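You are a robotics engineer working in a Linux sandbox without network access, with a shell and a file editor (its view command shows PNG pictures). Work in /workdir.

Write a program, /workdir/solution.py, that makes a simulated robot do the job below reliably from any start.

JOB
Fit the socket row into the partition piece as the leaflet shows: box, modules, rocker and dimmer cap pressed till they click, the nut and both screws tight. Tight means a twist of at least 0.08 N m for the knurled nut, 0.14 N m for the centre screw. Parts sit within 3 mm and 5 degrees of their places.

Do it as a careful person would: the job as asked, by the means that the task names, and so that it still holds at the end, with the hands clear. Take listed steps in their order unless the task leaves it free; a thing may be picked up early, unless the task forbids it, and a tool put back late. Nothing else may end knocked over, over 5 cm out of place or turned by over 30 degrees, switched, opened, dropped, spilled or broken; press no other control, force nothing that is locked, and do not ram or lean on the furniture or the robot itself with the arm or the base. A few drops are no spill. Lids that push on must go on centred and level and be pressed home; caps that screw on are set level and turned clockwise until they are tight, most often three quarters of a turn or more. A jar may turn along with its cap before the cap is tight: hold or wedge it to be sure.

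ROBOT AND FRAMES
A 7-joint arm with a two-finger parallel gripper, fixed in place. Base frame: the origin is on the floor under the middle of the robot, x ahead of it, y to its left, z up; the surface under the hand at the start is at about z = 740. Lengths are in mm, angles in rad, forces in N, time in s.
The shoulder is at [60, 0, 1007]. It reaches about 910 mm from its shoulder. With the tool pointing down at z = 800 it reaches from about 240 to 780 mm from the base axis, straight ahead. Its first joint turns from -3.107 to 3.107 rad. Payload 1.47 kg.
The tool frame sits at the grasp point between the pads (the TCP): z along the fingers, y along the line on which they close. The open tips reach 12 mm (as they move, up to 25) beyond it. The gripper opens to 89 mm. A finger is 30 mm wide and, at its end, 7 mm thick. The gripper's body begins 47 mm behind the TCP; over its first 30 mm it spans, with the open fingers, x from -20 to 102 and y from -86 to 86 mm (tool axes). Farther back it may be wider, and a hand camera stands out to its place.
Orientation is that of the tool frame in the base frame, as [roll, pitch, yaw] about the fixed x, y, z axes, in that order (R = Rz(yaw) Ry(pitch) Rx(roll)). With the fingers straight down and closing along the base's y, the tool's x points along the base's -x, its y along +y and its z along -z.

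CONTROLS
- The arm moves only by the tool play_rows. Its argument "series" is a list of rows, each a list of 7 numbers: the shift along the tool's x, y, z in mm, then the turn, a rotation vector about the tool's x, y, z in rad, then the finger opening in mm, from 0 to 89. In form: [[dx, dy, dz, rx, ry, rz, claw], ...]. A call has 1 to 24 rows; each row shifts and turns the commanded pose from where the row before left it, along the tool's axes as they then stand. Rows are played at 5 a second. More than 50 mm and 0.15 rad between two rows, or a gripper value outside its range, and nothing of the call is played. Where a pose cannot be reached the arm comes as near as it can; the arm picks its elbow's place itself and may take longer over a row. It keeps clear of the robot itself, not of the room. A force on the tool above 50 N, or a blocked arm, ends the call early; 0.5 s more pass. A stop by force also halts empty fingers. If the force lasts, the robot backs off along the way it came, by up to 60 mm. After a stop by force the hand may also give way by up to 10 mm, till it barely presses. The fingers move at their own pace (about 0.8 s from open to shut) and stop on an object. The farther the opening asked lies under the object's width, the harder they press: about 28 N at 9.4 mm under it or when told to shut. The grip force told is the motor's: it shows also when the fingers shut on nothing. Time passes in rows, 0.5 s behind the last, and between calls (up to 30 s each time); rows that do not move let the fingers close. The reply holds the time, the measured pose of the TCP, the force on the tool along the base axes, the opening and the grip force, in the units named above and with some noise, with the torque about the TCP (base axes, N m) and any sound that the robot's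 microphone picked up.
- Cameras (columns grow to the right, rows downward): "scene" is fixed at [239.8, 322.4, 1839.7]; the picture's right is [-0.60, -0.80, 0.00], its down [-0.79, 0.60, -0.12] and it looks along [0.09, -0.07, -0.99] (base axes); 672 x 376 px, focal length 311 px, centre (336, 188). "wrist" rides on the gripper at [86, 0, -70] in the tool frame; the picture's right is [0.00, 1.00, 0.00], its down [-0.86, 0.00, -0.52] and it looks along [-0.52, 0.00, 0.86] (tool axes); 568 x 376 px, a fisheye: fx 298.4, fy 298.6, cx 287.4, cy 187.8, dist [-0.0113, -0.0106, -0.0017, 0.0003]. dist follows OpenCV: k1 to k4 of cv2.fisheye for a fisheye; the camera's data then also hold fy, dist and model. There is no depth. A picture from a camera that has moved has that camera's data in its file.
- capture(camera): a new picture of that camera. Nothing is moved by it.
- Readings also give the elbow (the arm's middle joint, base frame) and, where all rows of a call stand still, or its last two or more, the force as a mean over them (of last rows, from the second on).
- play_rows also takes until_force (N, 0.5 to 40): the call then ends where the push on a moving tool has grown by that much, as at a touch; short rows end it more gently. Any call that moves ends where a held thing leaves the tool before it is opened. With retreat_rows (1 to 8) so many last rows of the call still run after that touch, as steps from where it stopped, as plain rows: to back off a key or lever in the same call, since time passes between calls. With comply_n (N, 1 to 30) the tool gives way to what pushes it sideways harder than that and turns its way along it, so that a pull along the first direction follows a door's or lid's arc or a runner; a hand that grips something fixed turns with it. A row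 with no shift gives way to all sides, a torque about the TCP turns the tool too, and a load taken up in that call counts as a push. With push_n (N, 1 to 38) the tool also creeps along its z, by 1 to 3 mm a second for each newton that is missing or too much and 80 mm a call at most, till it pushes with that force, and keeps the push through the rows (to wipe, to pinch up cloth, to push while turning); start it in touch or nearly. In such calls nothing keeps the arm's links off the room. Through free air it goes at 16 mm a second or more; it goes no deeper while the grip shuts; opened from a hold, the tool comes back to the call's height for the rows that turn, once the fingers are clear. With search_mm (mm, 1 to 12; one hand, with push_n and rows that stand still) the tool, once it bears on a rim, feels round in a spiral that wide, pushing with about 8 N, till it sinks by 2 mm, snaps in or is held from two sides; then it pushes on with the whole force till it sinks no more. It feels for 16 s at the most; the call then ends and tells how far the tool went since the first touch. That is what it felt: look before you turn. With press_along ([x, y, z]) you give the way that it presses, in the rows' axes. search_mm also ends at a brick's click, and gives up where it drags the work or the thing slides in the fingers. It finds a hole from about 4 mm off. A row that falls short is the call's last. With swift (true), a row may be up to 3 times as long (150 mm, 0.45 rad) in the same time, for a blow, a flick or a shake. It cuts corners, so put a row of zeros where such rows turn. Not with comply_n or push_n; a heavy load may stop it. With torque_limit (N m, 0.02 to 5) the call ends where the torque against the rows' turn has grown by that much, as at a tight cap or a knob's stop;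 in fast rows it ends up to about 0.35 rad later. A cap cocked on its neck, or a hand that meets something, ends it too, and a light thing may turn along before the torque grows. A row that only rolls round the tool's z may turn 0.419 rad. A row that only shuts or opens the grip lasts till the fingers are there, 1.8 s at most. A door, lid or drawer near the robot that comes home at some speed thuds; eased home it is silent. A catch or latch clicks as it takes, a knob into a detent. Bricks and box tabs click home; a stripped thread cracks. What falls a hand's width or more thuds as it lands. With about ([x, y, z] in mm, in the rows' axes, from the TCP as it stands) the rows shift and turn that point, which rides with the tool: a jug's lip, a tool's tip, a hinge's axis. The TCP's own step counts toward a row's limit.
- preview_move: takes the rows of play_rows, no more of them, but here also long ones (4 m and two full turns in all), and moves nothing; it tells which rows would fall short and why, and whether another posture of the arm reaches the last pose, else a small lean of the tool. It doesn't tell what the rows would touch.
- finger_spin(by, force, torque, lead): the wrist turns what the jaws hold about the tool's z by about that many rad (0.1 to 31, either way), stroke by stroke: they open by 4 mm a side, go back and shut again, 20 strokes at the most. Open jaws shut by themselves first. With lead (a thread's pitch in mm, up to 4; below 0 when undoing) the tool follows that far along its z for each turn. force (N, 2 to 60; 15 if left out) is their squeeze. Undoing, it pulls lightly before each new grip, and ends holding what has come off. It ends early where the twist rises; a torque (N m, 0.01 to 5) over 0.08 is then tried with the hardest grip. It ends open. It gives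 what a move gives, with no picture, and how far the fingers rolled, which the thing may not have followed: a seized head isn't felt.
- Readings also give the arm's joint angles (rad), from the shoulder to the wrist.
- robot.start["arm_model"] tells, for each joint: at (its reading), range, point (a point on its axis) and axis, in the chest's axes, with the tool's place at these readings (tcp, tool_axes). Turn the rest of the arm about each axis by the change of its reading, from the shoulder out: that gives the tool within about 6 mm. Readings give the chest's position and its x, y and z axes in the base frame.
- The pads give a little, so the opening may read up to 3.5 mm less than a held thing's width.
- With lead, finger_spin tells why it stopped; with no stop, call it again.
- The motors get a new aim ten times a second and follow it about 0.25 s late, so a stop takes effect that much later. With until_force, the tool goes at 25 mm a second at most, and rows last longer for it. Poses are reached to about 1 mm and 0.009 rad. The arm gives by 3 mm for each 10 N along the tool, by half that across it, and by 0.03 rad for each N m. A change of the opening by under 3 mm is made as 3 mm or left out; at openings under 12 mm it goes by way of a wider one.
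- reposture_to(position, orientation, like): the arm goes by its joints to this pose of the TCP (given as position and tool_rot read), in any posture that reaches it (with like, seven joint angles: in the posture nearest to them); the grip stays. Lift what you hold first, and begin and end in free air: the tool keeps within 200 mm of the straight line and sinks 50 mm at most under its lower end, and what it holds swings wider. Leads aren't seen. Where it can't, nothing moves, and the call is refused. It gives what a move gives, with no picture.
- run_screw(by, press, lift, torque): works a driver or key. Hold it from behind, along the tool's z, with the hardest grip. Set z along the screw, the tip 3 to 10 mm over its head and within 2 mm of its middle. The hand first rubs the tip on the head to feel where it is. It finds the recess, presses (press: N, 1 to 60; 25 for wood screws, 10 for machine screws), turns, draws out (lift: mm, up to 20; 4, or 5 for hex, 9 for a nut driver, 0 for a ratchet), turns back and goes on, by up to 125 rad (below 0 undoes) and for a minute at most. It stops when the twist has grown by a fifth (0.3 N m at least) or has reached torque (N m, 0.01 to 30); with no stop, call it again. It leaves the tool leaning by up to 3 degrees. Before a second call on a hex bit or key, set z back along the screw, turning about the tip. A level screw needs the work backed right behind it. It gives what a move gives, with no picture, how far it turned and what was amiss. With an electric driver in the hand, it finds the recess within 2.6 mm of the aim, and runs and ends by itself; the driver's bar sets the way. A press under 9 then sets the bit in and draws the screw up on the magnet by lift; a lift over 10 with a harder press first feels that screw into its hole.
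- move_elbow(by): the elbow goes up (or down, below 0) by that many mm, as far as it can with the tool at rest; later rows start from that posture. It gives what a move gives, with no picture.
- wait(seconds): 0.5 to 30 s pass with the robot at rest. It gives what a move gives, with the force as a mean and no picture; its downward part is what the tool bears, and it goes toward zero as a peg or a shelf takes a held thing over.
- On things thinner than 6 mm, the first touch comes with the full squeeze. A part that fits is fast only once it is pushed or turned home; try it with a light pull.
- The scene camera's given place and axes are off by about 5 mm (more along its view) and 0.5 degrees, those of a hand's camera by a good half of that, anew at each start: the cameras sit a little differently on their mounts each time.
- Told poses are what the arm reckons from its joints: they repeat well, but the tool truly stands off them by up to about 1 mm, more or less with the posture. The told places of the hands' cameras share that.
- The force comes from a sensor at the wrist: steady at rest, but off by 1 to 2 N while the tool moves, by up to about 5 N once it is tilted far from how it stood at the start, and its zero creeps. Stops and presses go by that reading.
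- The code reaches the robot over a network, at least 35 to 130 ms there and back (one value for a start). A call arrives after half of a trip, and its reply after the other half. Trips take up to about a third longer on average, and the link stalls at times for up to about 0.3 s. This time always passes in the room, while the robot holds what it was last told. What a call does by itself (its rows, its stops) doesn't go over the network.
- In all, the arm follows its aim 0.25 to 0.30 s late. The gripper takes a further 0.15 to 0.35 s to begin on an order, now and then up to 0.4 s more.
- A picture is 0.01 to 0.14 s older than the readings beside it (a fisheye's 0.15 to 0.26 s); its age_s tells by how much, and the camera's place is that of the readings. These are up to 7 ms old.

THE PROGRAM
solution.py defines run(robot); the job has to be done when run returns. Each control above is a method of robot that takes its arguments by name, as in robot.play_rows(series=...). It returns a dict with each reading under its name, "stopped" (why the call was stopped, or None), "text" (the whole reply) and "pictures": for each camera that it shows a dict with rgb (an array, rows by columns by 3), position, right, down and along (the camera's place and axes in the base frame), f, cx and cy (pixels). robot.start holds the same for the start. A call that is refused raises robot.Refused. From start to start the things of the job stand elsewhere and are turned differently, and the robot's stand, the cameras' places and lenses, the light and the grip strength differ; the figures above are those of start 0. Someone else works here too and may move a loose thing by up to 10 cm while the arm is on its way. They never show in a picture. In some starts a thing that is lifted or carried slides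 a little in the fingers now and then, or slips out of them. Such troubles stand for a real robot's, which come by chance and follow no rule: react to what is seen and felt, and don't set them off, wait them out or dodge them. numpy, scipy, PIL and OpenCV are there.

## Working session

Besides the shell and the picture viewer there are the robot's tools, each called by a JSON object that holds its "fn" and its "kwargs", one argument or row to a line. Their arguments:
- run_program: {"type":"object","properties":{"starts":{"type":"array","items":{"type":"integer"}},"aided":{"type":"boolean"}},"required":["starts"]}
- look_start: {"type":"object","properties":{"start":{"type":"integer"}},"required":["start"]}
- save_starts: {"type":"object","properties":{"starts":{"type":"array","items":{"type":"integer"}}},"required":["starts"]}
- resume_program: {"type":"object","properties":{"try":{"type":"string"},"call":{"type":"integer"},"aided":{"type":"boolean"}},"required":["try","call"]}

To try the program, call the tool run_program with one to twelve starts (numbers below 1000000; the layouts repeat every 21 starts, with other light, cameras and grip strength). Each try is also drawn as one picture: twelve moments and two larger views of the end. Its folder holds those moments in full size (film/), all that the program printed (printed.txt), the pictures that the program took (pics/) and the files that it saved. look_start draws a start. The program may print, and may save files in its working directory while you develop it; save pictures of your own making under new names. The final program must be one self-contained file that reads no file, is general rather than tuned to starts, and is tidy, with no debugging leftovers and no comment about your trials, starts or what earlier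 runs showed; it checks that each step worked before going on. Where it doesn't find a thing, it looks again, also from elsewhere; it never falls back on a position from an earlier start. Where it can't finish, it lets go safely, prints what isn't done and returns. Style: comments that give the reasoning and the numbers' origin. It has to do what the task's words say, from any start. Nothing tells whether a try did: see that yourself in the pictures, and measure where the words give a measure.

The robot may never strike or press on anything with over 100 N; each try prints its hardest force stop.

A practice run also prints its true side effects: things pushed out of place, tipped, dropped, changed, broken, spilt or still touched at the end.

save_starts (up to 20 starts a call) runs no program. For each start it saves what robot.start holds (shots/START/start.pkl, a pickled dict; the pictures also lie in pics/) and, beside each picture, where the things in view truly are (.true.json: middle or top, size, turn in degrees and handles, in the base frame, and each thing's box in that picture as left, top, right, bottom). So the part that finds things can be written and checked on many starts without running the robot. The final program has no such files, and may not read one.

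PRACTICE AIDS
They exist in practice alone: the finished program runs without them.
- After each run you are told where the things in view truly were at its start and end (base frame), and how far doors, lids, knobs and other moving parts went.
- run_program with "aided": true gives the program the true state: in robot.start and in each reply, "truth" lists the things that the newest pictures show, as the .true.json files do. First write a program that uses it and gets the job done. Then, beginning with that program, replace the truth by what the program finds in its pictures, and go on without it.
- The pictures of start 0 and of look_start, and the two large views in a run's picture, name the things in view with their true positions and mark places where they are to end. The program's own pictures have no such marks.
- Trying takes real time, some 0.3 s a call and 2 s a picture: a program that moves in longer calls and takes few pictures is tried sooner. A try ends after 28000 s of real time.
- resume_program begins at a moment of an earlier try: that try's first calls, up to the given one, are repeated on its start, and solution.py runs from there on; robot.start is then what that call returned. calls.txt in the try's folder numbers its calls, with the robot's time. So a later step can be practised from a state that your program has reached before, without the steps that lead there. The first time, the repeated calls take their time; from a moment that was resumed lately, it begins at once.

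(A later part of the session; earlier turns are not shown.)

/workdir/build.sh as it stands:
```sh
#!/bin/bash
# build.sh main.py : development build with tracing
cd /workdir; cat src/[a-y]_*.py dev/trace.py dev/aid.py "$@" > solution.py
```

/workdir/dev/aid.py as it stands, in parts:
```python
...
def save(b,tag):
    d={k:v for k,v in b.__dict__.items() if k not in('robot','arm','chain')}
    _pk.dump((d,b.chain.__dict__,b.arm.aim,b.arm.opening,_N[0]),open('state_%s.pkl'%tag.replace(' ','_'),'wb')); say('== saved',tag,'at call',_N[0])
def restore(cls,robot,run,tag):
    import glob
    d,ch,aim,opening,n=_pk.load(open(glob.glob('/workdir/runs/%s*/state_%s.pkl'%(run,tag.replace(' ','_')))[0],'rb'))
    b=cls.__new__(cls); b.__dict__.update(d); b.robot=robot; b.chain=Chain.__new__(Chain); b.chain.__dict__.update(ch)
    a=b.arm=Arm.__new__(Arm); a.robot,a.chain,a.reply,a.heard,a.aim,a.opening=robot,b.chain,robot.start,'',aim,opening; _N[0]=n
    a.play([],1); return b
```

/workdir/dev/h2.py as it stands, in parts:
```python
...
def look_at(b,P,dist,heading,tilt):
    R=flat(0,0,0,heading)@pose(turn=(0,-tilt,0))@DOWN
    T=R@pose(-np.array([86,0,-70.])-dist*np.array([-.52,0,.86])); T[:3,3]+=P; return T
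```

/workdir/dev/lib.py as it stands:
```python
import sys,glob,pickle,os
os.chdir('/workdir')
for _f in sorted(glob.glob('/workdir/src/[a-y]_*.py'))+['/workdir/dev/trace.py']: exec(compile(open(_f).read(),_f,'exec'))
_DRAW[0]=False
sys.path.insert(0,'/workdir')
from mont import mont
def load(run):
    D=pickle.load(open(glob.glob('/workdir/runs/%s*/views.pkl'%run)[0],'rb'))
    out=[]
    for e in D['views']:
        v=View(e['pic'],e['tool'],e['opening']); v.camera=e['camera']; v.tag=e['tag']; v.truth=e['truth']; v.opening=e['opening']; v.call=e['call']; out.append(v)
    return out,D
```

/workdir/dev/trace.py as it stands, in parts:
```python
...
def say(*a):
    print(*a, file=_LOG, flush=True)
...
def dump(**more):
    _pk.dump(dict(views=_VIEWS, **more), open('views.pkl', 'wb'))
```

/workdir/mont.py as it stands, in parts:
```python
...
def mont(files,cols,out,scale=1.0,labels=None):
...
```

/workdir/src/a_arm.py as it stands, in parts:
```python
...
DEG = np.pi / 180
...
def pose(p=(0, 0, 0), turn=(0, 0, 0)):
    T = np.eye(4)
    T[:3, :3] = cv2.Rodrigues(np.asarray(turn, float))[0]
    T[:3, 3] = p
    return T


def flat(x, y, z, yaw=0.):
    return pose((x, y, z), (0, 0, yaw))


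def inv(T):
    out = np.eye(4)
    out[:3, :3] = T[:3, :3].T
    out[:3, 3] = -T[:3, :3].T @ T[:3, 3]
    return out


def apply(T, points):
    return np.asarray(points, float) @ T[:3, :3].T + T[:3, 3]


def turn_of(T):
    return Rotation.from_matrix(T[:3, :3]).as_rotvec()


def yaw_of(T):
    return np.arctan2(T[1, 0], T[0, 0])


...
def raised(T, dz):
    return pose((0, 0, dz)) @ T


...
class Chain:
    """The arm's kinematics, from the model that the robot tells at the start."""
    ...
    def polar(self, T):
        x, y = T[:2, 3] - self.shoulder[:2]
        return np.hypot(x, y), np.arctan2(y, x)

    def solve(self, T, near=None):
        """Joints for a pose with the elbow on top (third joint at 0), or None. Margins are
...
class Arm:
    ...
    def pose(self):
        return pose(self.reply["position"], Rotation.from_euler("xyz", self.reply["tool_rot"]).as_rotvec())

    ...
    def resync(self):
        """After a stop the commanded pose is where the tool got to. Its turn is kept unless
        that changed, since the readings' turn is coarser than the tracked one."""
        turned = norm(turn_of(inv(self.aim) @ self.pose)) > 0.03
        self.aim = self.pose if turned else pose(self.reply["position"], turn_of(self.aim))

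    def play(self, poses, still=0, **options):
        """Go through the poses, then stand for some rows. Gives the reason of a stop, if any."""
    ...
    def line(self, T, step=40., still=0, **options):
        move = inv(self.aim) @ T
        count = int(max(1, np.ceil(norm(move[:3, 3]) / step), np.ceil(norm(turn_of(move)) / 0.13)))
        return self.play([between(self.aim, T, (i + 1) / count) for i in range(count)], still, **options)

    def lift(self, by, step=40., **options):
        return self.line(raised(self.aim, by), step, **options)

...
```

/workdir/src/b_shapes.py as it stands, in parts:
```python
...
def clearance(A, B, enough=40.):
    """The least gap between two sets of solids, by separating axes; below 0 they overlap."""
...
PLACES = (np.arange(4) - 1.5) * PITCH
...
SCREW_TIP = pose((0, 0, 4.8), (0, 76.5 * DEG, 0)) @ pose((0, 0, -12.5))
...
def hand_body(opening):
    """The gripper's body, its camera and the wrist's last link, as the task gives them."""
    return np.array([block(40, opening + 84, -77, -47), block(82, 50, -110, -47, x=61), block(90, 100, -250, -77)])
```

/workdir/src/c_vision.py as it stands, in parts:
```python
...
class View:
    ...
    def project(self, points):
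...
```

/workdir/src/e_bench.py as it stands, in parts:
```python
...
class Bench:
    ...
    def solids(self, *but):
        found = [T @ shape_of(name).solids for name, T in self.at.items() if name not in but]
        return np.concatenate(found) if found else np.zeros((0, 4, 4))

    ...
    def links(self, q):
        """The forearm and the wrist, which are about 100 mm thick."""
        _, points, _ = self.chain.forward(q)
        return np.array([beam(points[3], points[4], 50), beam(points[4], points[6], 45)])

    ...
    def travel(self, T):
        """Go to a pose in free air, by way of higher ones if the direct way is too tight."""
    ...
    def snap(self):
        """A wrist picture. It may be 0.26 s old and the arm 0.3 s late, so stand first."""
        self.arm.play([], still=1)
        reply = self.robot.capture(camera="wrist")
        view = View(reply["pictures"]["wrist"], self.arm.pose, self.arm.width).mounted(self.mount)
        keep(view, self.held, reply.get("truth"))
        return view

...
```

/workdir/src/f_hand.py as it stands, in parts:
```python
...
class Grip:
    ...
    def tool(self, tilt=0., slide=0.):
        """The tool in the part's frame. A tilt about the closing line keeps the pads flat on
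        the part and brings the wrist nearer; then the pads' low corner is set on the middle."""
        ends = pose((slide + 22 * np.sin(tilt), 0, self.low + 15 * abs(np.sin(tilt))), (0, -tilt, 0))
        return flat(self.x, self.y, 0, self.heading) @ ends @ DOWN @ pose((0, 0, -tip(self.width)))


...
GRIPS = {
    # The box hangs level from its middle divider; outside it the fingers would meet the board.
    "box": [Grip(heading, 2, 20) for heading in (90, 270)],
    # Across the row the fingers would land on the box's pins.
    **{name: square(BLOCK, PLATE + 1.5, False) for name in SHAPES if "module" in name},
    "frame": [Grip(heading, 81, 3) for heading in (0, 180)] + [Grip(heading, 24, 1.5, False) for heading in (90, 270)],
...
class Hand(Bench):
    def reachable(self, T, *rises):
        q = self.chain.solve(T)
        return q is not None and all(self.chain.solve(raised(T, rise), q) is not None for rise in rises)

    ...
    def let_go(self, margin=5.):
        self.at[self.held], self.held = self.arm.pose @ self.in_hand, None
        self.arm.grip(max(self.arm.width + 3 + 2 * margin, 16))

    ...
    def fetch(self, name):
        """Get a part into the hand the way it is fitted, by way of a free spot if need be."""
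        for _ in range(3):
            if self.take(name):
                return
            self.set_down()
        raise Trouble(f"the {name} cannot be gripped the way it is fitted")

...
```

```bash
cd /workdir; cut -c1-330 runs/023*/trace.txt | tail -48
```

```text
  #287 rows4  t 455.7 [495.6, -73.2, 850.7] F [-0.2, 0.2, -0.3] w 54.8 27.6 j3 -0.11 
  #288 rows1 {'until_force': 8} t 456.6 [493.4, -73.6, 848.6] F [0.0, 0.0, -0.2] w 54.8 28.1 j3 -0.11 
  #289 rows7 {'until_force': 5} t 458.4 [493.9, -73.7, 843.5] F [-0.1, 0.4, 0.5] w 54.8 27.8 j3 -0.11 stopped in row 6: FORCE
stop at (0, -1.5) [-35.06  -1.03  74.51]
  #290 rows2 {'push_n': 8, 'search_mm': 4} t 465.5 [494.2, -73.6, 838.8] F [1.3, 0.3, 1.2] w 54.8 27.2 j3 -0.11  | the tool went since the first touch: [-0.1, 0.0, -4.6] | stopped in row 2: it sank and bears again, or is held from two sides; the commanded pose is now the measured one
searched [-35.22  -0.44  69.81] [1.3 0.3 1.2]
  #291 rows2  t 466.5 [494.2, -73.7, 838.8] F [0.9, 0.1, 0.3] w 54.8 27.8 j3 -0.11 
after resync [-35.12  -0.44  69.81] [0.9 0.1 0.3]
  #292 rows4  t 468.0 [493.7, -74.0, 851.3] F [-0.2, 0.0, -0.4] w 54.8 27.6 j3 -0.11 
  #293 rows1 {'until_force': 8} t 468.8 [496.2, -75.7, 849.4] F [0.3, -0.1, 0.0] w 54.8 27.3 j3 -0.11 
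  #294 rows7 {'until_force': 5} t 470.6 [496.3, -75.5, 843.7] F [0.0, 0.0, 0.6] w 54.8 27.2 j3 -0.11 stopped in row 6: FORCE
stop at (2, 2) [-33.33   1.67  74.71]
  #295 rows2 {'push_n': 8, 'search_mm': 4} t 487.2 [495.1, -73.2, 838.8] F [-0.1, -0.3, 0.7] w 54.8 27.3 j3 -0.11  | the tool went since the first touch: [-2.0, 2.5, -5.1] | stopped in row 2: it sank and bears again, or is held from two sides; the commanded pose is now the measured one
searched [-35.66   0.46  69.81] [-0.1 -0.3  0.7]
  #296 rows2  t 488.2 [495.2, -73.2, 838.8] F [-0.1, -0.2, 0.3] w 54.8 27.5 j3 -0.11 
after resync [-35.66   0.56  69.81] [-0.1 -0.2  0.3]
  #297 rows4  t 489.7 [495.2, -73.1, 850.6] F [-0.2, 0.3, 0.1] w 54.8 27.3 j3 -0.11 
  #298 rows1 {'until_force': 8} t 490.5 [496.2, -71.1, 848.5] F [-0.2, 0.2, -0.1] w 54.8 27.4 j3 -0.11 
  #299 rows7 {'until_force': 5} t 492.2 [496.6, -71.3, 843.5] F [0.0, 0.0, 0.7] w 54.8 27.7 j3 -0.11 stopped in row 6: FORCE
stop at (-2, 1) [-37.56   1.95  74.51]
  #300 rows2 {'push_n': 8, 'search_mm': 4} t 505.5 [494.9, -73.0, 838.4] F [-0.1, -0.4, 0.7] w 54.8 28.2 j3 -0.11  | the tool went since the first touch: [-2.1, -1.9, -5.0] | stopped in row 2: it sank and bears again, or is held from two sides; the commanded pose is now the measured one
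searched [-35.77   0.23  69.41] [-0.1 -0.4  0.7]
  #301 rows2  t 506.6 [495.1, -73.0, 838.4] F [-0.5, -0.2, 0.5] w 54.8 27.8 j3 -0.11 
after resync [-35.77   0.43  69.41] [-0.5 -0.2  0.5]
  #302 rows4  t 508.0 [495.5, -73.1, 850.4] F [0.0, 0.1, 0.0] w 54.8 27.3 j3 -0.12 
  #303 rows1 {'until_force': 8} t 508.9 [494.6, -72.8, 849.3] F [0.1, 0.1, 0.0] w 54.8 27.6 j3 -0.11 
  #304 rows7 {'until_force': 5} t 510.6 [493.8, -72.6, 843.6] F [-0.3, 0.3, 0.7] w 54.8 27.2 j3 -0.11 stopped in row 6: FORCE
stop at (-1, -1) [-36.16  -0.87  74.61]
  #305 rows2 {'push_n': 8, 'search_mm': 4} t 519.8 [494.7, -73.7, 838.4] F [1.0, -0.1, 0.3] w 54.8 27.6 j3 -0.12  | the tool went since the first touch: [-0.5, -1.0, -4.8] | stopped in row 2: it sank and bears again, or is held from two sides; the commanded pose is now the measured one
searched [-35.07  -0.02  69.41] [ 1.  -0.1  0.3]
  #306 rows2  t 520.9 [494.8, -73.7, 838.4] F [0.0, -0.1, 0.5] w 54.8 27.1 j3 -0.11 
after resync [-35.07   0.02  69.41] [ 0.  -0.1  0.5]
  #307 rows3  t 522.1 [494.8, -73.7, 850.2] F [-0.2, 0.1, -0.1] w 54.8 27.6 j3 -0.12 
  #308 rows1 {'until_force': 8} t 523.0 [495.0, -73.7, 849.3] F [-0.1, 0.3, 0.0] w 54.8 27.7 j3 -0.12 
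  #309 rows7 {'until_force': 5} t 524.9 [495.0, -73.4, 843.3] F [0.2, 0.0, 0.4] w 54.8 27.3 j3 -0.12 stopped in row 7: FORCE
stop at (0, 0) [-35.37   0.42  74.31]
  #310 rows2 {'push_n': 8, 'search_mm': 4} t 535.1 [494.6, -73.8, 838.4] F [0.4, -0.2, 0.4] w 54.8 27.1 j3 -0.12  | the tool went since the first touch: [-1.5, -0.3, -4.9] | stopped in row 2: it sank and bears again, or is held from two sides; the commanded pose is now the measured one
searched [-34.97   0.08  69.41] [ 0.4 -0.2  0.4]
  #311 rows2  t 536.2 [494.6, -73.8, 838.4] F [0.0, -0.1, 0.4] w 54.8 27.8 j3 -0.12 
after resync [-34.97   0.08  69.41] [ 0.  -0.1  0.4]
  #312 rows3  t 537.8 [494.6, -73.8, 838.4] F [-0.1, 0.2, 0.3] w 67.6 0.1 j3 -0.12 
  #313 rows3  t 539.0 [493.4, -73.5, 928.5] F [-0.1, 0.0, 0.3] w 67.6 0.0 j3 -0.12 
  #314 rows3  t 540.9 [493.4, -73.6, 928.3] F [-0.1, 0.1, 0.3] w 88.3 0.1 j3 -0.12 
  #315 rows1  t 541.7 [493.4, -73.6, 928.4] F [0.0, 0.2, 0.2] w 88.3 0.0 j3 -0.12 
  #316 capture 3 None
   fit 9 ['data cover'] [494.71 -73.83 810.14] [  0.12  -1.   -89.34] share 1.00 n 109 miss 0.09
data cover in partition [-35.05   0.02  70.34] [ 0.72 -0.56  0.93]
== saved data cover at call 316
```

```bash
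cd /workdir
cat > dev/t5.py <<'E'
def run(robot):
  try:
    b=restore(Hand,robot,'023_start31','data cover'); arm=b.arm; P=b.at['partition']
    for i,n in enumerate(('screw 2','screw 1')):
        b.fetch(n); say('width',arm.width)
        hole=P@flat(PLACES[i],0,79,np.pi/2)
        T=hole@inv(SCREW_TIP)@inv(b.in_hand); say('q',b.chain.solve(T))
        tipat=lambda: (inv(hole)@arm.pose@b.in_hand@SCREW_TIP)[:3,3]
        b.travel(raised(T,50)); b.snap()
        arm.line(raised(T,10),until_force=6); b.snap(); say('tip',tipat())
        arm.line(raised(T,-8),step=1,until_force=3); say('stop',tipat()); b.snap()
        save(b,n+' touch')
        if tipat()[2]>-2:
            arm.play([],2,push_n=5,search_mm=3,press_along=[float(v) for v in -arm.aim[2,:3]]); arm.resync(); say('searched',tipat()); b.snap()
        b.let_go(3); b.snap(); arm.lift(40); b.snap()
        b.travel(look_at(b,hole[:3,3],150,0,15*DEG)); b.snap()
        save(b,n)
  finally: dump()
E
./build.sh dev/h2.py dev/t5.py
```

```text
(no output)
```

{"fn": "resume_program", "kwargs": {
  "try": "023_start31",
  "call": 316,
  "aided": true
}}

```text
start 31: the program crashed; ended at 560 s after 12 calls; force stops 0; side effects: sk screw1 is still touched; picture: runs/024_start31/film.png
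truly, at the start (base frame, mm): four-way frame middle [453.0, 127.0, 746.0], turned -2.0 degrees; socket cover middle [322.0, 221.0, 747.0], turned 102.0 degrees; data cover middle [551.0, 238.0, 747.0], turned -102.0 degrees; dimmer cover middle [418.0, 247.0, 744.0], turned -87.0 degrees; cavity box middle [355.0, -136.0, 765.0], turned -87.0 degrees; power module middle [395.0, -350.0, 759.0], turned 32.0 degrees; data module middle [317.0, -460.0, 759.0], turned -98.0 degrees; switch module middle [425.0, -489.0, 759.0], turned -104.0 degrees; dimmer module middle [662.0, -453.0, 770.0], turned -43.0 degrees; switch rocker middle [666.0, 162.0, 747.0], turned 110.0 degrees; knurled nut middle [509.0, -477.0, 744.0], turned 117.0 degrees; dimmer cap middle [617.0, -158.0, 751.0], turned 140.0 degrees; centre screw middle [272.0, -234.0, 744.0], turned 106.0 degrees; centre screw middle [511.0, -360.0, 744.0], turned -137.0 degrees; socket row leaflet middle [785.0, -146.0, 873.0], turned -95.0 degrees
truly, at the end (base frame, mm): four-way frame middle [495.0, -110.0, 809.0], turned 90.0 degrees; socket cover middle [495.0, -4.0, 817.0], turned 90.0 degrees; data cover middle [495.0, -74.0, 817.0], turned -89.0 degrees; dimmer cover middle [418.0, 247.0, 744.0], turned -87.0 degrees; switch module middle [495.0, -145.0, 797.0], turned -90.0 degrees; dimmer module middle [495.0, -216.0, 808.0], turned -90.0 degrees; switch rocker middle [666.0, 162.0, 747.0], turned 110.0 degrees; knurled nut middle [509.0, -477.0, 744.0], turned 117.0 degrees; dimmer cap middle [617.0, -158.0, 751.0], turned 140.0 degrees; centre screw middle [272.0, -234.0, 744.0], turned 106.0 degrees; centre screw middle [510.0, -361.0, 834.0], turned 177.0 degrees; socket row leaflet middle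 [785.0, -146.0, 873.0], turned -95.0 degrees
truly, parts that move: electric cross screwdriver shaft turns from 0 (shut) to 360 (open) degrees: -0 at the start, -0 to -0 on the way, -0 at the end
Traceback (most recent call last):
  File "solution.py", line 977, in run
    b.travel(raised(T,50)); b.snap()
    ~~~~~~~~^^^^^^^^^^^^^^
  File "solution.py", line 648, in travel
    raise Trouble("a pose is out of reach")
<run_path>.Trouble: a pose is out of reach
```

```bash
cd /workdir; cut -c1-260 runs/024*/trace.txt | tail -70
```

```text
  #317 rows1  t 542.7 [493.5, -73.5, 928.4] F [-0.1, 0.0, 0.2] w 88.3 0.0 j3 -0.12 
  #318 rows3  t 543.9 [493.5, -73.5, 928.4] F [0.0, 0.1, 0.2] w 88.3 0.1 j3 -0.12 
  #319 reposture_to  t 547.9 [522.7, -349.1, 855.6] F [-0.1, 0.2, 0.5] w 88.3 0.0 j3 0.00 
  #320 rows1  t 548.8 [522.7, -349.0, 855.8] F [-0.1, 0.2, 0.4] w 88.3 0.0 j3 0.00 
  #321 capture 0 None
   screw fit [ 513.72 -355.07  740.  ] 42.78771973060315 [np.float64(0.983), np.float64(0.78)] 1.2415
  #322 rows3  t 551.1 [522.7, -349.0, 855.7] F [-0.2, 0.2, 0.3] w 24.8 0.1 j3 0.00 
  #323 rows1  t 552.0 [522.0, -346.7, 840.9] F [-0.2, 0.3, 0.2] w 24.8 0.0 j3 0.00 
  #324 rows13 {'until_force': 6} t 555.6 [522.6, -347.1, 765.6] F [0.0, 0.3, 0.2] w 24.8 0.1 j3 0.00 
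  #325 rows3  t 557.5 [522.5, -347.1, 765.4] F [-0.1, 0.1, 0.1] w 8.8 28.0 j3 0.00 
  #326 rows4  t 558.9 [522.6, -348.7, 855.2] F [0.1, 0.6, 0.1] w 8.8 28.0 j3 0.01 
  #327 rows1  t 559.7 [522.6, -348.6, 855.7] F [-0.1, 0.4, 0.2] w 8.8 28.2 j3 0.01 
  #328 capture 1 screw 2
width 8.8
q None
```

```bash
cd /workdir/dev; cat > c12.py <<'E'
from meas import *
Vs,D=load('024'); mont([np.ascontiguousarray(v.data['rgb'][...,::-1]) for v in Vs],2,'v/a.png',1.4)
print([t for t in Vs[-1].truth if 'screw' in t['name']])
st=pickle.load(open(glob.glob('runs/023*/state_data_cover.pkl')[0],'rb')); ch=Chain.__new__(Chain); ch.__dict__.update(st[1]); print(ch.range.T); P=st[0]['at']['partition']
ih=inv(GRIPS['screw'][0].tool())
rg=ch.range.copy()
for yaw in range(0,360,30):
    T=P@flat(PLACES[0],0,79,yaw*DEG)@inv(SCREW_TIP)@inv(ih)
    ch.range=rg; a=ch.solve(T); ch.range=rg*3
    print(yaw,a,ch.solve(T))
E
python c12.py
```

```text
[{'name': 'centre screw', 'centre': [272.0, -234.0, 744.0], 'size': [9.0, 9.0, 15.0], 'yaw': 106.0, 'tilt': 76, 'foot_top_z': [737.0, 750.0]}, {'name': 'centre screw', 'centre': [510.0, -361.0, 834.0], 'size': [9.0, 9.0, 15.0], 'yaw': 177.0, 'tilt': 76, 'foot_top_z': [827.0, 841.0]}]
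[[-3.05 -2.02 -3.05 -0.05 -3.05 -1.66 -3.05]
 [ 3.05  2.06  3.05  3.16  3.05  3.11  3.05]]
0 [ 0.54  0.62  0.    1.94 -0.99  1.65  2.65] [ 0.54  0.62  0.    1.94 -0.99  1.65  2.65]
30 [ 0.59  0.35  0.    2.41 -1.42  1.38  2.76] [ 0.59  0.35  0.    2.41 -1.42  1.38  2.76]
60 [ 0.45  0.12  0.    2.78 -2.1   1.21  2.93] [ 0.45  0.12  0.    2.78 -2.1   1.21  2.93]
90 None [-0.01  0.81  0.    2.81 -0.   -1.81 -0.  ]
120 [-0.46  0.12  0.    2.78  2.1   1.21 -2.93] [-0.46  0.12  0.    2.78  2.1   1.21 -2.93]
150 [-0.6   0.35  0.    2.41  1.42  1.38 -2.76] [-0.6   0.35  0.    2.41  1.42  1.38 -2.76]
180 [-0.55  0.63  0.    1.93  0.99  1.65 -2.65] [-0.55  0.63  0.    1.93  0.99  1.65 -2.65]
210 [-0.42  0.93  0.    1.38  0.69  2.01 -2.63] [-0.42  0.93  0.    1.38  0.69  2.01 -2.63]
240 None None
270 None None
300 None None
330 [ 0.41  0.92  0.    1.38 -0.69  2.01  2.63] [ 0.41  0.92  0.    1.38 -0.69  2.01  2.63]
```

View /workdir/v/a.png

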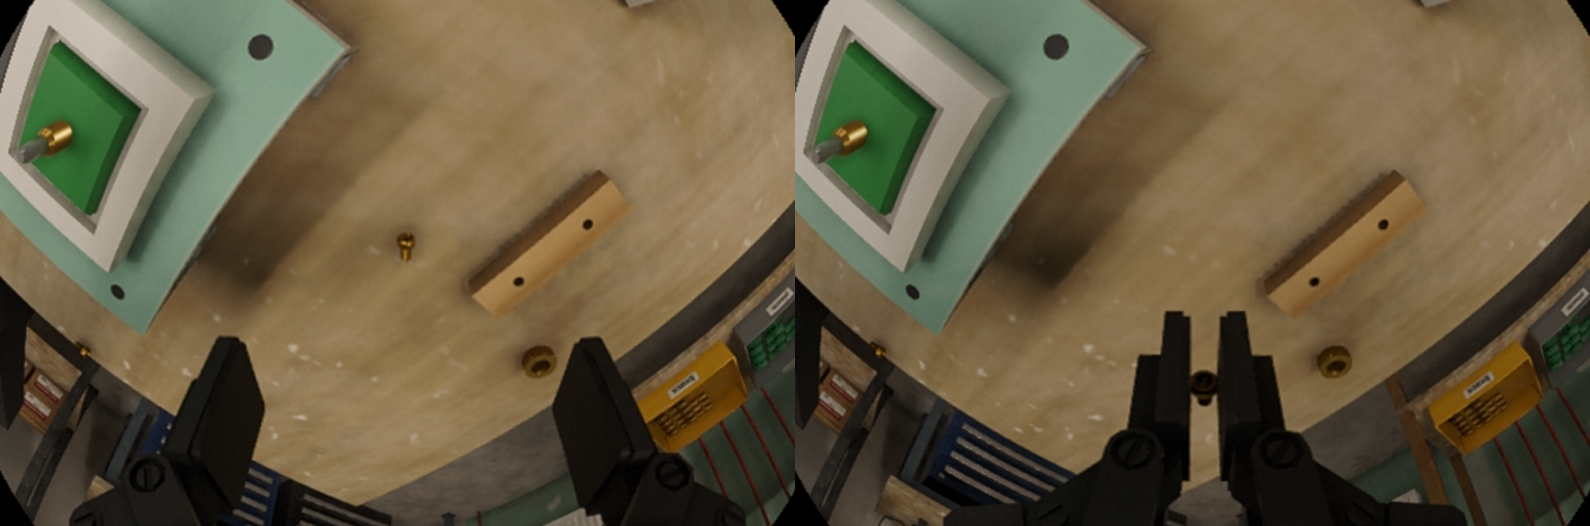

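```bash
cd /workdir; python - <<'E'
p='dev/t5.py'; s=open(p).read()
s=s.replace('''        hole=P@flat(PLACES[i],0,79,np.pi/2)
''','''        def merit(hole):
            T=hole@inv(SCREW_TIP)@inv(b.in_hand)
            if not b.reachable(T,-10,50): return -1e3
            q=b.chain.solve(T); m=np.minimum(q-b.chain.range[:,0],b.chain.range[:,1]-q).min()
            r=min(clearance(np.concatenate([T@hand_body(9),b.links(q)]),b.solids()),30)
            say('  yaw',yaw_of(inv(P)@hole)/DEG,q,m,r); return r+60*min(m,.4)
        hole=max((P@flat(PLACES[i],0,79,y*DEG) for y in range(0,360,15)),key=merit)
''')
open(p,'w').write(s)
E
./build.sh dev/h2.py dev/t5.py
```

```text
(no output)
```

{"fn": "resume_program", "kwargs": {
  "try": "023_start31",
  "call": 316,
  "aided": true
}}

```text
start 31: the program ran to its end; ended at 639 s after 65 calls; force stops 0; side effects: none; picture: runs/025_start31/film.png
truly, at the start (base frame, mm): four-way frame middle [453.0, 127.0, 746.0], turned -2.0 degrees; socket cover middle [322.0, 221.0, 747.0], turned 102.0 degrees; data cover middle [551.0, 238.0, 747.0], turned -102.0 degrees; dimmer cover middle [418.0, 247.0, 744.0], turned -87.0 degrees; cavity box middle [355.0, -136.0, 765.0], turned -87.0 degrees; power module middle [395.0, -350.0, 759.0], turned 32.0 degrees; data module middle [317.0, -460.0, 759.0], turned -98.0 degrees; switch module middle [425.0, -489.0, 759.0], turned -104.0 degrees; dimmer module middle [662.0, -453.0, 770.0], turned -43.0 degrees; switch rocker middle [666.0, 162.0, 747.0], turned 110.0 degrees; knurled nut middle [509.0, -477.0, 744.0], turned 117.0 degrees; dimmer cap middle [617.0, -158.0, 751.0], turned 140.0 degrees; centre screw middle [272.0, -234.0, 744.0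], turned 106.0 degrees; centre screw middle [511.0, -360.0, 744.0], turned -137.0 degrees; socket row leaflet middle [785.0, -146.0, 873.0], turned -95.0 degrees
truly, at the end (base frame, mm): four-way frame middle [495.0, -110.0, 809.0], turned 90.0 degrees; socket cover middle [495.0, -3.0, 817.0], turned 90.0 degrees; data cover middle [495.0, -74.0, 817.0], turned -90.0 degrees; dimmer cover middle [418.0, 247.0, 744.0], turned -87.0 degrees; switch module middle [495.0, -145.0, 797.0], turned -90.0 degrees; dimmer module middle [495.0, -216.0, 808.0], turned -90.0 degrees; switch rocker middle [666.0, 162.0, 747.0], turned 110.0 degrees; knurled nut middle [509.0, -477.0, 744.0], turned 117.0 degrees; dimmer cap middle [617.0, -158.0, 751.0], turned 140.0 degrees; centre screw middle [495.0, -74.0, 819.0], turned 25.0 degrees; centre screw middle [497.0, -3.0, 822.0], turned 77.0 degrees; socket row leaflet middle [785.0, -146.0, 873.0], turned -95.0 degrees; cross screwdriver middle [393.0, 312.0, 755.0], turned 1.0 degrees; electric cross screwdriver middle [595.0, 329.0, 899.0], turned 0.0 degrees; tool block middle [595.0, 330.0, 775.0], turned 0.0 degrees
truly, parts that move: electric cross screwdriver shaft turns from 0 (shut) to 360 (open) degrees: -0 at the start, -0 to -0 on the way, -0 at the end; way bar (green end pushed in: it drives in; red: o slides from -5 (shut) to 5 (open) mm: 5 at the start, 5 to 5 on the way, 5 at the end
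```

```bash
cd /workdir; cut -c1-260 runs/025*/trace.txt | grep -v 'capture\|rows1  t' | tail -75
```

```text
  #318 rows3  t 543.9 [493.3, -73.5, 928.5] F [-0.1, 0.1, 0.2] w 88.3 0.1 j3 -0.12 
  #319 reposture_to  t 547.9 [522.8, -349.1, 856.0] F [-0.1, 0.4, 0.1] w 88.3 0.0 j3 0.00 
   screw fit [ 513.96 -355.28  740.  ] 42.882480777002755 [np.float64(0.971), np.float64(0.77)] 1.1486113
  #322 rows3  t 551.0 [522.8, -349.2, 856.1] F [0.0, 0.4, 0.1] w 24.8 0.1 j3 0.00 
  #324 rows13 {'until_force': 6} t 555.4 [522.1, -347.4, 765.8] F [0.0, 0.2, 0.6] w 24.8 0.1 j3 0.00 
  #325 rows3  t 557.3 [522.2, -347.5, 765.8] F [-0.1, 0.4, 0.4] w 8.8 28.2 j3 0.00 
  #326 rows4  t 558.7 [522.7, -349.1, 855.1] F [0.2, 0.6, 0.2] w 8.8 28.0 j3 0.00 
width 8.8
  yaw -2.3968015233690233e-17 [ 0.54  0.62  0.    1.94 -0.99  1.65  2.65] 0.4034597350825262 30
  yaw 14.999999999999998 [ 0.58  0.49  0.    2.18 -1.18  1.5   2.69] 0.3594085142922516 24.172697261512976
  yaw 29.999999999999996 [ 0.59  0.35  0.    2.41 -1.42  1.38  2.76] 0.29582796676667744 19.36681016728744
  yaw 44.99999999999999 [ 0.55  0.23  0.    2.61 -1.72  1.28  2.84] 0.21482815789537835 19.366810167290467
  yaw 135.0 [-0.56  0.23  0.    2.61  1.72  1.28 -2.84] 0.21517113632422058 6.866810167292968
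  yaw 150.0 [-0.6   0.35  0.    2.41  1.42  1.38 -2.76] 0.2960909000853853 3.7064498593112916
  yaw 165.0 [-0.59  0.49  0.    2.18  1.18  1.5  -2.69] 0.3595924448230492 0.5873639329782492
  yaw 180.0 [-0.55  0.63  0.    1.93  0.99  1.65 -2.65] 0.40354138485115154 -0.7552788884286059
  yaw -165.0 [-0.49  0.77  0.    1.67  0.83  1.82 -2.63] 0.42380362457873044 0.5873639329782634
  yaw -149.99999999999997 [-0.42  0.93  0.    1.38  0.69  2.01 -2.63] 0.42147930041502235 3.70644985931132
  yaw -135.00000000000003 [-0.33  1.1   0.    1.05  0.57  2.21 -2.66] 0.39496665265576336 6.866810167292982
  yaw -45.000000000000014 [ 0.32  1.1   0.    1.05 -0.57  2.21  2.66] 0.3951159033250615 19.366810167290467
  yaw -30.000000000000036 [ 0.41  0.92  0.    1.38 -0.69  2.01  2.63] 0.4215625642604035 14.6650196468957
  yaw -14.999999999999995 [ 0.48  0.77  0.    1.67 -0.83  1.82  2.63] 0.42379990108718246 24.172697261512965
q [ 0.54  0.62  0.    1.94 -0.99  1.65  2.65]
  #329 reposture_to  t 565.3 [459.5, 14.4, 1119.5] F [0.2, 0.0, 0.0] w 8.8 27.7 j3 0.02 
  #330 reposture_to  t 567.2 [495.0, 15.4, 897.0] F [0.3, -0.3, 0.0] w 8.8 28.0 j3 0.01 
  #333 rows1 {'until_force': 6} t 570.4 [494.9, 15.4, 857.5] F [0.0, 0.5, 0.3] w 8.8 28.3 j3 0.01 
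tip [ 0.06 -0.18 10.31]
  #336 rows18 {'until_force': 3} t 574.4 [495.3, 16.3, 847.7] F [0.2, 0.3, 0.7] w 8.8 27.9 j3 0.01 stopped in row 12: FORCE
stop [-0.75  0.21  0.21]
== saved screw 2 touch at call 338
  #339 rows2 {'push_n': 5, 'search_mm': 3, 'press_along': [-0.9723699203976766, 1.1102230246251565e-16, 0.23344536385590575]} t 585.6 [493.9, 15.9, 844.3] F [0.9, 0.1, 1.0] w 8.8 28.1 j3 -0.01  | the tool went since the first touch: [-1.4, -0.1, -3.6] | stoppe
searched [ 0.64 -1.58 -2.55]
  #342 rows3  t 588.2 [493.9, 15.9, 844.3] F [0.5, 0.6, 0.5] w 18.0 0.1 j3 -0.01 
  #345 rows2  t 590.2 [493.5, 15.7, 884.2] F [0.0, 0.5, 0.2] w 18.0 0.1 j3 -0.02 
  #348 reposture_to  t 595.0 [459.7, -2.8, 1119.8] F [0.1, 0.3, 0.2] w 18.0 0.0 j3 -0.03 
  #349 reposture_to  t 597.1 [472.4, -2.5, 873.4] F [-0.1, 0.3, 0.2] w 18.0 0.1 j3 -0.03 
== saved screw 2 at call 351
  #352 rows3  t 600.3 [472.5, -2.5, 873.8] F [-0.1, 0.3, 0.2] w 88.8 0.0 j3 -0.03 
  #353 reposture_to  t 602.3 [276.1, -249.5, 856.7] F [0.2, 0.4, 0.2] w 88.8 0.0 j3 -0.02 
   screw fit [ 272.92 -237.73  740.  ] -74.31952155942021 [np.float64(0.976), np.float64(0.801)] 1.27115
  #356 rows3  t 605.3 [276.6, -249.3, 856.6] F [0.3, 0.2, 0.3] w 24.4 0.0 j3 -0.02 
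  #358 rows13 {'until_force': 6} t 609.8 [275.5, -248.4, 765.7] F [-0.2, 0.3, 0.5] w 24.4 0.0 j3 -0.03 
  #359 rows3  t 611.4 [275.5, -248.4, 765.8] F [-0.2, 0.2, 0.6] w 9.2 28.1 j3 -0.03 
  #360 rows4  t 612.9 [276.3, -249.2, 855.8] F [0.1, 0.2, -0.1] w 9.2 27.5 j3 -0.04 
width 9.2
  yaw -2.3968015233690233e-17 [ 0.4   0.55  0.    2.07 -1.11  1.56  2.67] 0.38747356877850514 4.011213456386557
  yaw 14.999999999999998 [ 0.42  0.41  0.    2.31 -1.33  1.42  2.72] 0.33016847942020355 0.3539185691250566
  yaw 29.999999999999996 [ 0.4   0.29  0.    2.52 -1.61  1.31  2.8 ] 0.25419938863095215 3.473004495458113
  yaw 44.99999999999999 [ 0.32  0.17  0.    2.71 -1.96  1.23  2.89] 0.1641193823654561 6.866810167292982
  yaw 119.99999999999999 [-0.68  0.2   0.    2.67  1.86  1.24 -2.87] 0.18702272752057159 19.366810167293224
  yaw 135.0 [-0.74  0.32  0.    2.47  1.53  1.33 -2.78] 0.2738356813978138 6.866810167292968
  yaw 150.0 [-0.75  0.45  0.    2.25  1.27  1.45 -2.71] 0.3457406869684072 6.866810167290993
  yaw 165.0 [-0.72  0.58  0.    2.01  1.06  1.59 -2.66] 0.398113202376122 -9.230250894469911
  yaw 180.0 [-0.67  0.73  0.    1.75  0.89  1.76 -2.63] 0.4287618935689017 -0.0007268663017138332
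  yaw -165.0 [-0.6   0.88  0.    1.46  0.75  1.94 -2.62] 0.436530317382688 -9.230250894469904
  yaw -149.99999999999997 [-0.52  1.05  0.    1.14  0.62  2.15 -2.63] 0.42216668739058916 6.8668101672909785
  yaw -59.99999999999999 [ 0.12  1.21  0.    0.84 -0.54  2.33  2.65] 0.4016476958073891 14.172697261540396
  yaw -45.000000000000014 [ 0.21  1.01  0.    1.22 -0.65  2.1   2.63] 0.4275292167796616 6.866810167292968
  yaw -30.000000000000036 [ 0.29  0.84  0.    1.53 -0.78  1.9   2.62] 0.43671733119928025 3.473004495458113
  yaw -14.999999999999995 [ 0.35  0.69  0.    1.81 -0.93  1.72  2.63] 0.4235068282214307 0.35391856912502817
q [ 0.12  1.21  0.    0.84 -0.54  2.33  2.65]
  #363 reposture_to  t 618.6 [510.5, -64.4, 897.5] F [0.3, 0.4, 0.3] w 9.2 27.9 j3 -0.07 
  #366 rows2 {'until_force': 6} t 621.8 [510.5, -64.8, 857.4] F [0.1, 0.2, 0.3] w 9.2 27.7 j3 -0.08 
tip [-0.    0.33 10.01]
  #369 rows18 {'until_force': 3} t 626.6 [510.5, -64.4, 843.8] F [0.3, 0.3, 0.9] w 9.2 27.8 j3 -0.08 stopped in row 16: FORCE
stop [-0.24  0.12 -3.69]
== saved screw 1 touch at call 371
  #372 rows3  t 629.4 [510.5, -64.4, 844.2] F [0.7, -0.3, 2.4] w 18.0 0.0 j3 -0.08 
  #378 reposture_to  t 636.4 [453.7, -70.1, 1120.0] F [0.4, 0.0, 0.3] w 18.0 0.0 j3 -0.04 
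  #379 reposture_to  t 638.4 [471.4, -73.4, 873.5] F [0.2, 0.2, 0.8] w 18.0 0.0 j3 -0.07 
== saved screw 1 at call 381
```

```bash
cd /workdir/dev; cat > c12.py <<'E'
from meas import *
Vs,D=load('025'); out=[]
P=pickle.load(open(glob.glob('runs/023*/state_data_cover.pkl')[0],'rb'))[0]['at']['partition']
for k,v in enumerate(Vs):
    print(k,v.tag,[(t['centre'],t['tilt']) for t in v.truth if 'centre screw' in t['name']])
for k in (2,3,4,5,6,7,8,11,12,13,14,16):
    v=Vs[k]; c=v.project(apply(P,[[PLACES[int(k>8)],0,84]]))[0]; z=4 if k not in(2,11) else 2
    A=np.array([[z,0,190-z*c[0]],[0,z,190-z*c[1]]]); out.append(cv2.warpAffine(np.ascontiguousarray(v.data['rgb'][...,::-1]),A,(380,380),flags=cv2.INTER_CUBIC))
mont(out,4,'v/a.png',labels=(2,3,4,5,6,7,8,11,12,13,14,16))
E
python c12.py
```

```text
0 None [([272.0, -234.0, 744.0], 76), ([511.0, -360.0, 744.0], 76)]
1 screw 2 [([272.0, -234.0, 744.0], 76), ([511.0, -361.0, 834.0], 76)]
2 screw 2 [([272.0, -234.0, 744.0], 76), ([495.0, -3.0, 876.0], 2)]
3 screw 2 [([272.0, -234.0, 744.0], 76), ([495.0, -2.0, 836.0], 2)]
4 screw 2 [([272.0, -234.0, 744.0], 76), ([495.0, -2.0, 826.0], 2)]
5 screw 2 [([272.0, -234.0, 744.0], 76), ([493.0, -2.0, 823.0], 3)]
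6 None [([272.0, -234.0, 744.0], 76), ([496.0, -3.0, 823.0], 18)]
7 None [([272.0, -234.0, 744.0], 76), ([497.0, -3.0, 822.0], 38)]
8 None [([272.0, -234.0, 744.0], 76), ([497.0, -3.0, 822.0], 38)]
9 None [([272.0, -234.0, 744.0], 76), ([497.0, -3.0, 822.0], 38)]
10 screw 1 [([272.0, -235.0, 834.0], 76), ([497.0, -3.0, 822.0], 38)]
11 screw 1 [([495.0, -74.0, 878.0], 0)]
12 screw 1 [([495.0, -74.0, 838.0], 0), ([497.0, -3.0, 822.0], 38)]
13 screw 1 [([495.0, -73.0, 824.0], 0), ([497.0, -3.0, 822.0], 38)]
14 None [([495.0, -74.0, 819.0], 0), ([497.0, -3.0, 822.0], 37)]
15 None [([495.0, -74.0, 819.0], 0)]
16 None [([495.0, -74.0, 819.0], 0), ([497.0, -3.0, 822.0], 37)]
```

View /workdir/v/a.png

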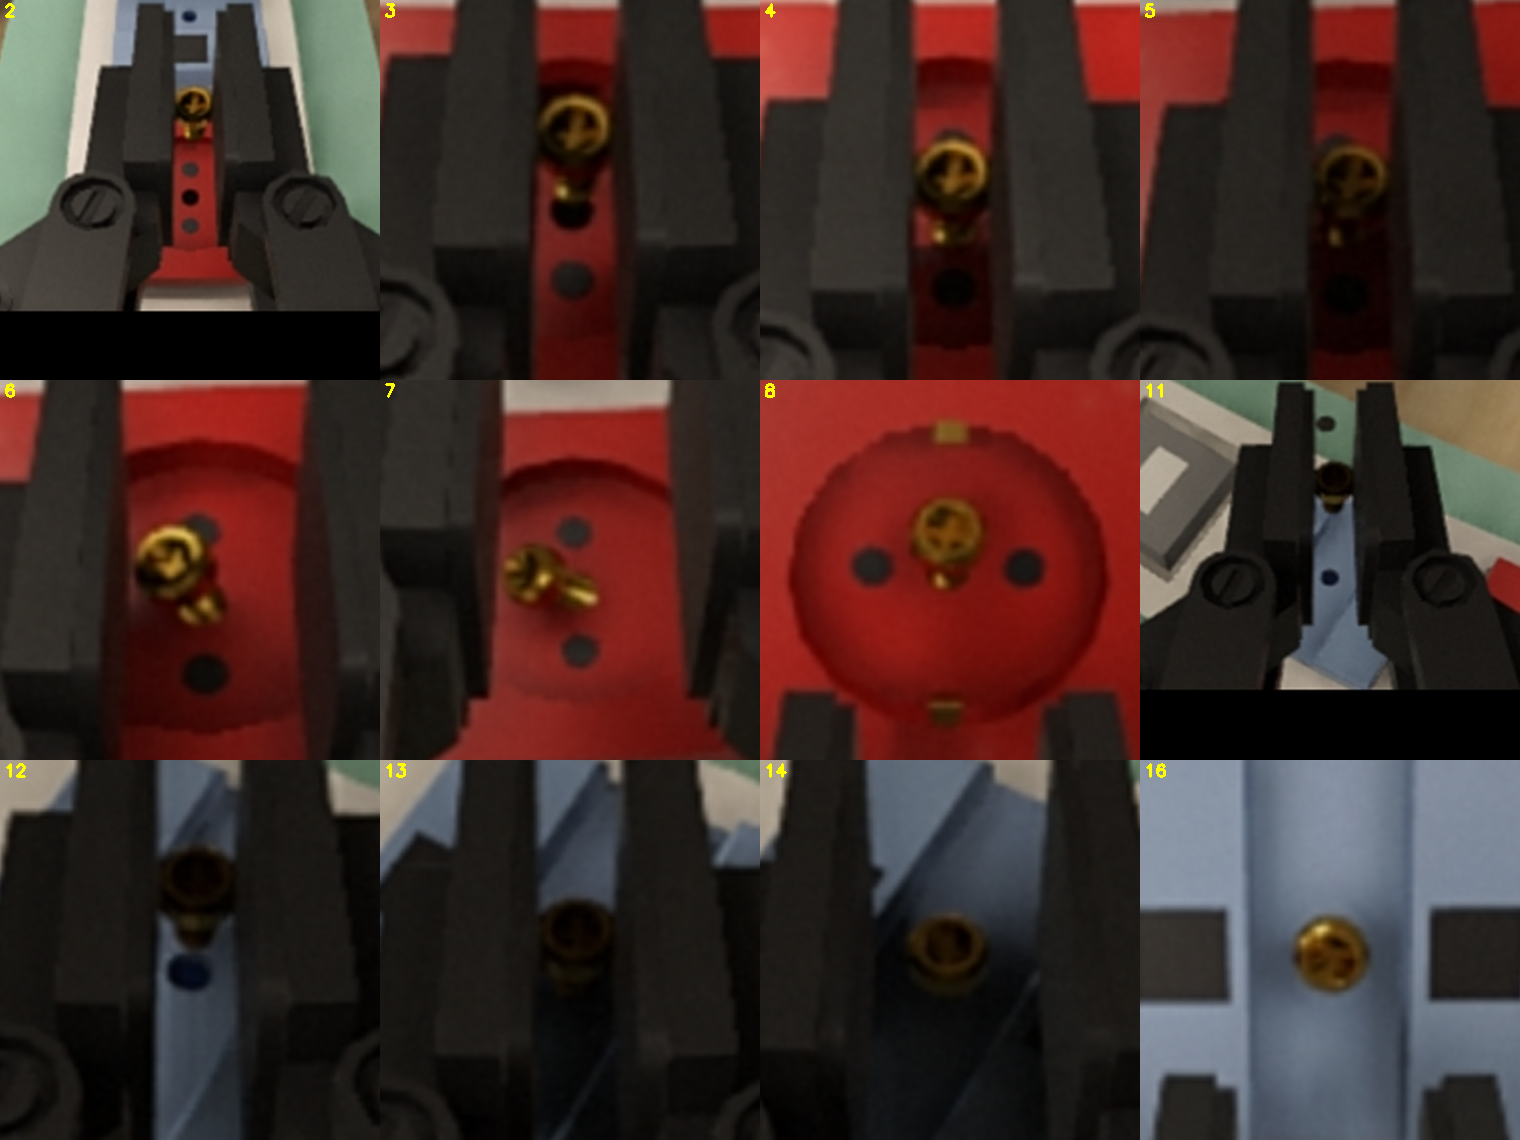

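```bash
cd /workdir/dev; cat > c13.py <<'E'
from meas import *
PP=pickle.load(open('dev/part.pkl','rb')); ih=inv(GRIPS['screw'][0].tool())
for s in range(20):
    ch=Chain(pickle.load(open('shots/%d/start.pkl'%s,'rb'))); x=PP[s]; P=flat(x[0],x[1],740,x[3]/100)
    row=[]
    for i in (0,1):
        row.append(''.join('#' if all(ch.solve(raised(P@flat(PLACES[i],0,79,yaw*DEG)@inv(SCREW_TIP)@inv(ih),r)) is not None for r in(-8,40)) else '.' for yaw in range(-90,270,15)))
    d=P@pose((-440,100,0))
    print('%2d'%s,row,'shoulder in W',apply(inv(P),ch.shoulder),'driver r %.0f'%ch.polar(d)[0])
print('      -90   0     90    180')
E
python c13.py
cd ..; cat > dev/t5.py <<'E'
def run(robot):
  try:
    b=restore(Hand,robot,'023_start31','data cover'); arm=b.arm; P=b.at['partition']
    for i,n in ((1,'screw 2'),(0,'screw 1')):
        b.fetch(n); say('width',arm.width)
        hole=P@flat(PLACES[i],0,79,0)
        T=hole@inv(SCREW_TIP)@inv(b.in_hand)
        tipat=lambda: (inv(hole)@arm.pose@b.in_hand@SCREW_TIP)[:3,3]
        b.travel(raised(T,50)); b.snap()
        for d in [(1.2,0),(0,1.2),(-1.2,0),(0,-1.2),(1,1),(0,0)]:
            G=pose(P[:3,:3]@(*d,0))@T
            arm.line(raised(G,4),until_force=6)
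            arm.line(raised(G,-9),step=1,until_force=3); say('stop',d,tipat())
            for r in (0.7,1.1,1.5,1.1,1.9,1.5,2.3,1.1):
                if tipat()[2]<-4.3: break
                z=arm.pose[2,3]-G[2,3]; down=[float(v) for v in -arm.aim[2,:3]]
                arm.play([pose((r*np.cos(a),r*np.sin(a),z))@G for a in np.arange(9)*np.pi/4]+[raised(G,z)],push_n=3,press_along=down,comply_n=6)
                say('  r',r,tipat(),arm.force)
                arm.aim=pose(arm.pose[:3,3]-arm.force*[.15,.15,.54],turn_of(arm.aim))
            b.snap()
            if d!=(0,0): arm.lift(14,step=3)
        b.let_go(3); b.snap(); arm.lift(40)
        b.travel(look_at(b,hole[:3,3],150,0,15*DEG)); b.snap()
        save(b,n)
  finally: dump()
E
./build.sh dev/h2.py dev/t5.py
```

```text
 0 ['.....######.########....', '.....########.######....'] shoulder in W [ -66.14 -553.45  266.9 ] driver r 753
 1 ['....#######....########.', '...########....#######..'] shoulder in W [  -9.69 -434.64  267.  ] driver r 686
 2 ['....#######....########.', '...########....#######..'] shoulder in W [ -10.33 -435.98  266.9 ] driver r 687
 3 ['......######...######...', '.....######....######...'] shoulder in W [  31.76 -502.54  267.  ] driver r 765
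 4 ['.....######.########....', '.....########.######....'] shoulder in W [ -66.93 -553.33  266.9 ] driver r 752
 5 ['.....#######...######...', '....#######...#######...'] shoulder in W [ -17.44 -502.22  267.  ] driver r 736
 6 ['.....#######....#######.', '....#######....########.'] shoulder in W [  39.24 -435.34  267.  ] driver r 719
 7 ['...########....########.', '...#######.....#######..'] shoulder in W [ -56.52 -435.48  266.8 ] driver r 659
 8 ['....#######....#######..', '....#######....#######..'] shoulder in W [  -2.75 -452.8   267.  ] driver r 705
 9 ['...########....########.', '...#######....########..'] shoulder in W [ -60.04 -434.4   267.  ] driver r 656
10 ['...#######.....#######..', '..########....#######...'] shoulder in W [-111.08 -434.53  267.  ] driver r 628
11 ['.....#######...######...', '....#######...#######...'] shoulder in W [ -14.02 -502.16  267.1 ] driver r 738
12 ['.....#######...######...', '....#######...#######...'] shoulder in W [ -16.67 -503.36  267.  ] driver r 737
13 ['......##############....', '.....######.#.######....'] shoulder in W [ -16.32 -553.16  267.  ] driver r 779
14 ['...########....########.', '...#######....########..'] shoulder in W [ -60.74 -436.06  267.  ] driver r 657
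15 ['.....######.#.######....', '.....##############.....'] shoulder in W [-117.06 -553.23  267.  ] driver r 729
16 ['....#######....########.', '...########....#######..'] shoulder in W [  -9.09 -435.95  266.9 ] driver r 688
17 ['.....#######...######...', '....#######...#######...'] shoulder in W [ -17.03 -501.24  267.  ] driver r 735
18 ['....#######....#######..', '...#######....########..'] shoulder in W [ -51.56 -453.16  267.2 ] driver r 676
19 ['.....######.########....', '.....########.######....'] shoulder in W [ -68.7 -553.2  267.1] driver r 751
      -90   0     90    180
```

{"fn": "resume_program", "kwargs": {
  "try": "023_start31",
  "call": 316,
  "aided": true
}}

```text
start 31: the program ran to its end; ended at 839 s after 165 calls; force stops 0; side effects: none; picture: runs/026_start31/film.png
truly, at the start (base frame, mm): four-way frame middle [453.0, 127.0, 746.0], turned -2.0 degrees; socket cover middle [322.0, 221.0, 747.0], turned 102.0 degrees; data cover middle [551.0, 238.0, 747.0], turned -102.0 degrees; dimmer cover middle [418.0, 247.0, 744.0], turned -87.0 degrees; cavity box middle [355.0, -136.0, 765.0], turned -87.0 degrees; power module middle [395.0, -350.0, 759.0], turned 32.0 degrees; data module middle [317.0, -460.0, 759.0], turned -98.0 degrees; switch module middle [425.0, -489.0, 759.0], turned -104.0 degrees; dimmer module middle [662.0, -453.0, 770.0], turned -43.0 degrees; switch rocker middle [666.0, 162.0, 747.0], turned 110.0 degrees; knurled nut middle [509.0, -477.0, 744.0], turned 117.0 degrees; dimmer cap middle [617.0, -158.0, 751.0], turned 140.0 degrees; centre screw middle [272.0, -234.0, 744.0], turned 106.0 degrees; centre screw middle [511.0, -360.0, 744.0], turned -137.0 degrees; socket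 row leaflet middle [785.0, -146.0, 873.0], turned -95.0 degrees
truly, at the end (base frame, mm): four-way frame middle [495.0, -110.0, 809.0], turned 90.0 degrees; socket cover middle [495.0, -3.0, 817.0], turned 90.0 degrees; data cover middle [495.0, -74.0, 817.0], turned -90.0 degrees; dimmer cover middle [418.0, 247.0, 744.0], turned -87.0 degrees; switch module middle [495.0, -146.0, 797.0], turned -90.0 degrees; dimmer module middle [495.0, -217.0, 808.0], turned -90.0 degrees; switch rocker middle [666.0, 162.0, 747.0], turned 110.0 degrees; knurled nut middle [509.0, -477.0, 744.0], turned 117.0 degrees; dimmer cap middle [617.0, -158.0, 751.0], turned 140.0 degrees; centre screw middle [495.0, -3.0, 819.0], turned 90.0 degrees; centre screw middle [495.0, -74.0, 819.0], turned 64.0 degrees; socket row leaflet middle [785.0, -146.0, 873.0], turned -95.0 degrees; cross screwdriver middle [393.0, 312.0, 755.0], turned 1.0 degrees; electric cross screwdriver middle [595.0, 329.0, 899.0], turned 0.0 degrees; tool block middle [595.0, 330.0, 775.0], turned 0.0 degrees; cover screw middle [462.0, 405.0, 755.0], turned -90.0 degrees
truly, parts that move: electric cross screwdriver shaft turns from 0 (shut) to 360 (open) degrees: -0 at the start, -0 to -0 on the way, -0 at the end; way bar (green end pushed in: it drives in; red: o slides from -5 (shut) to 5 (open) mm: 5 at the start, 5 to 5 on the way, 5 at the end
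```

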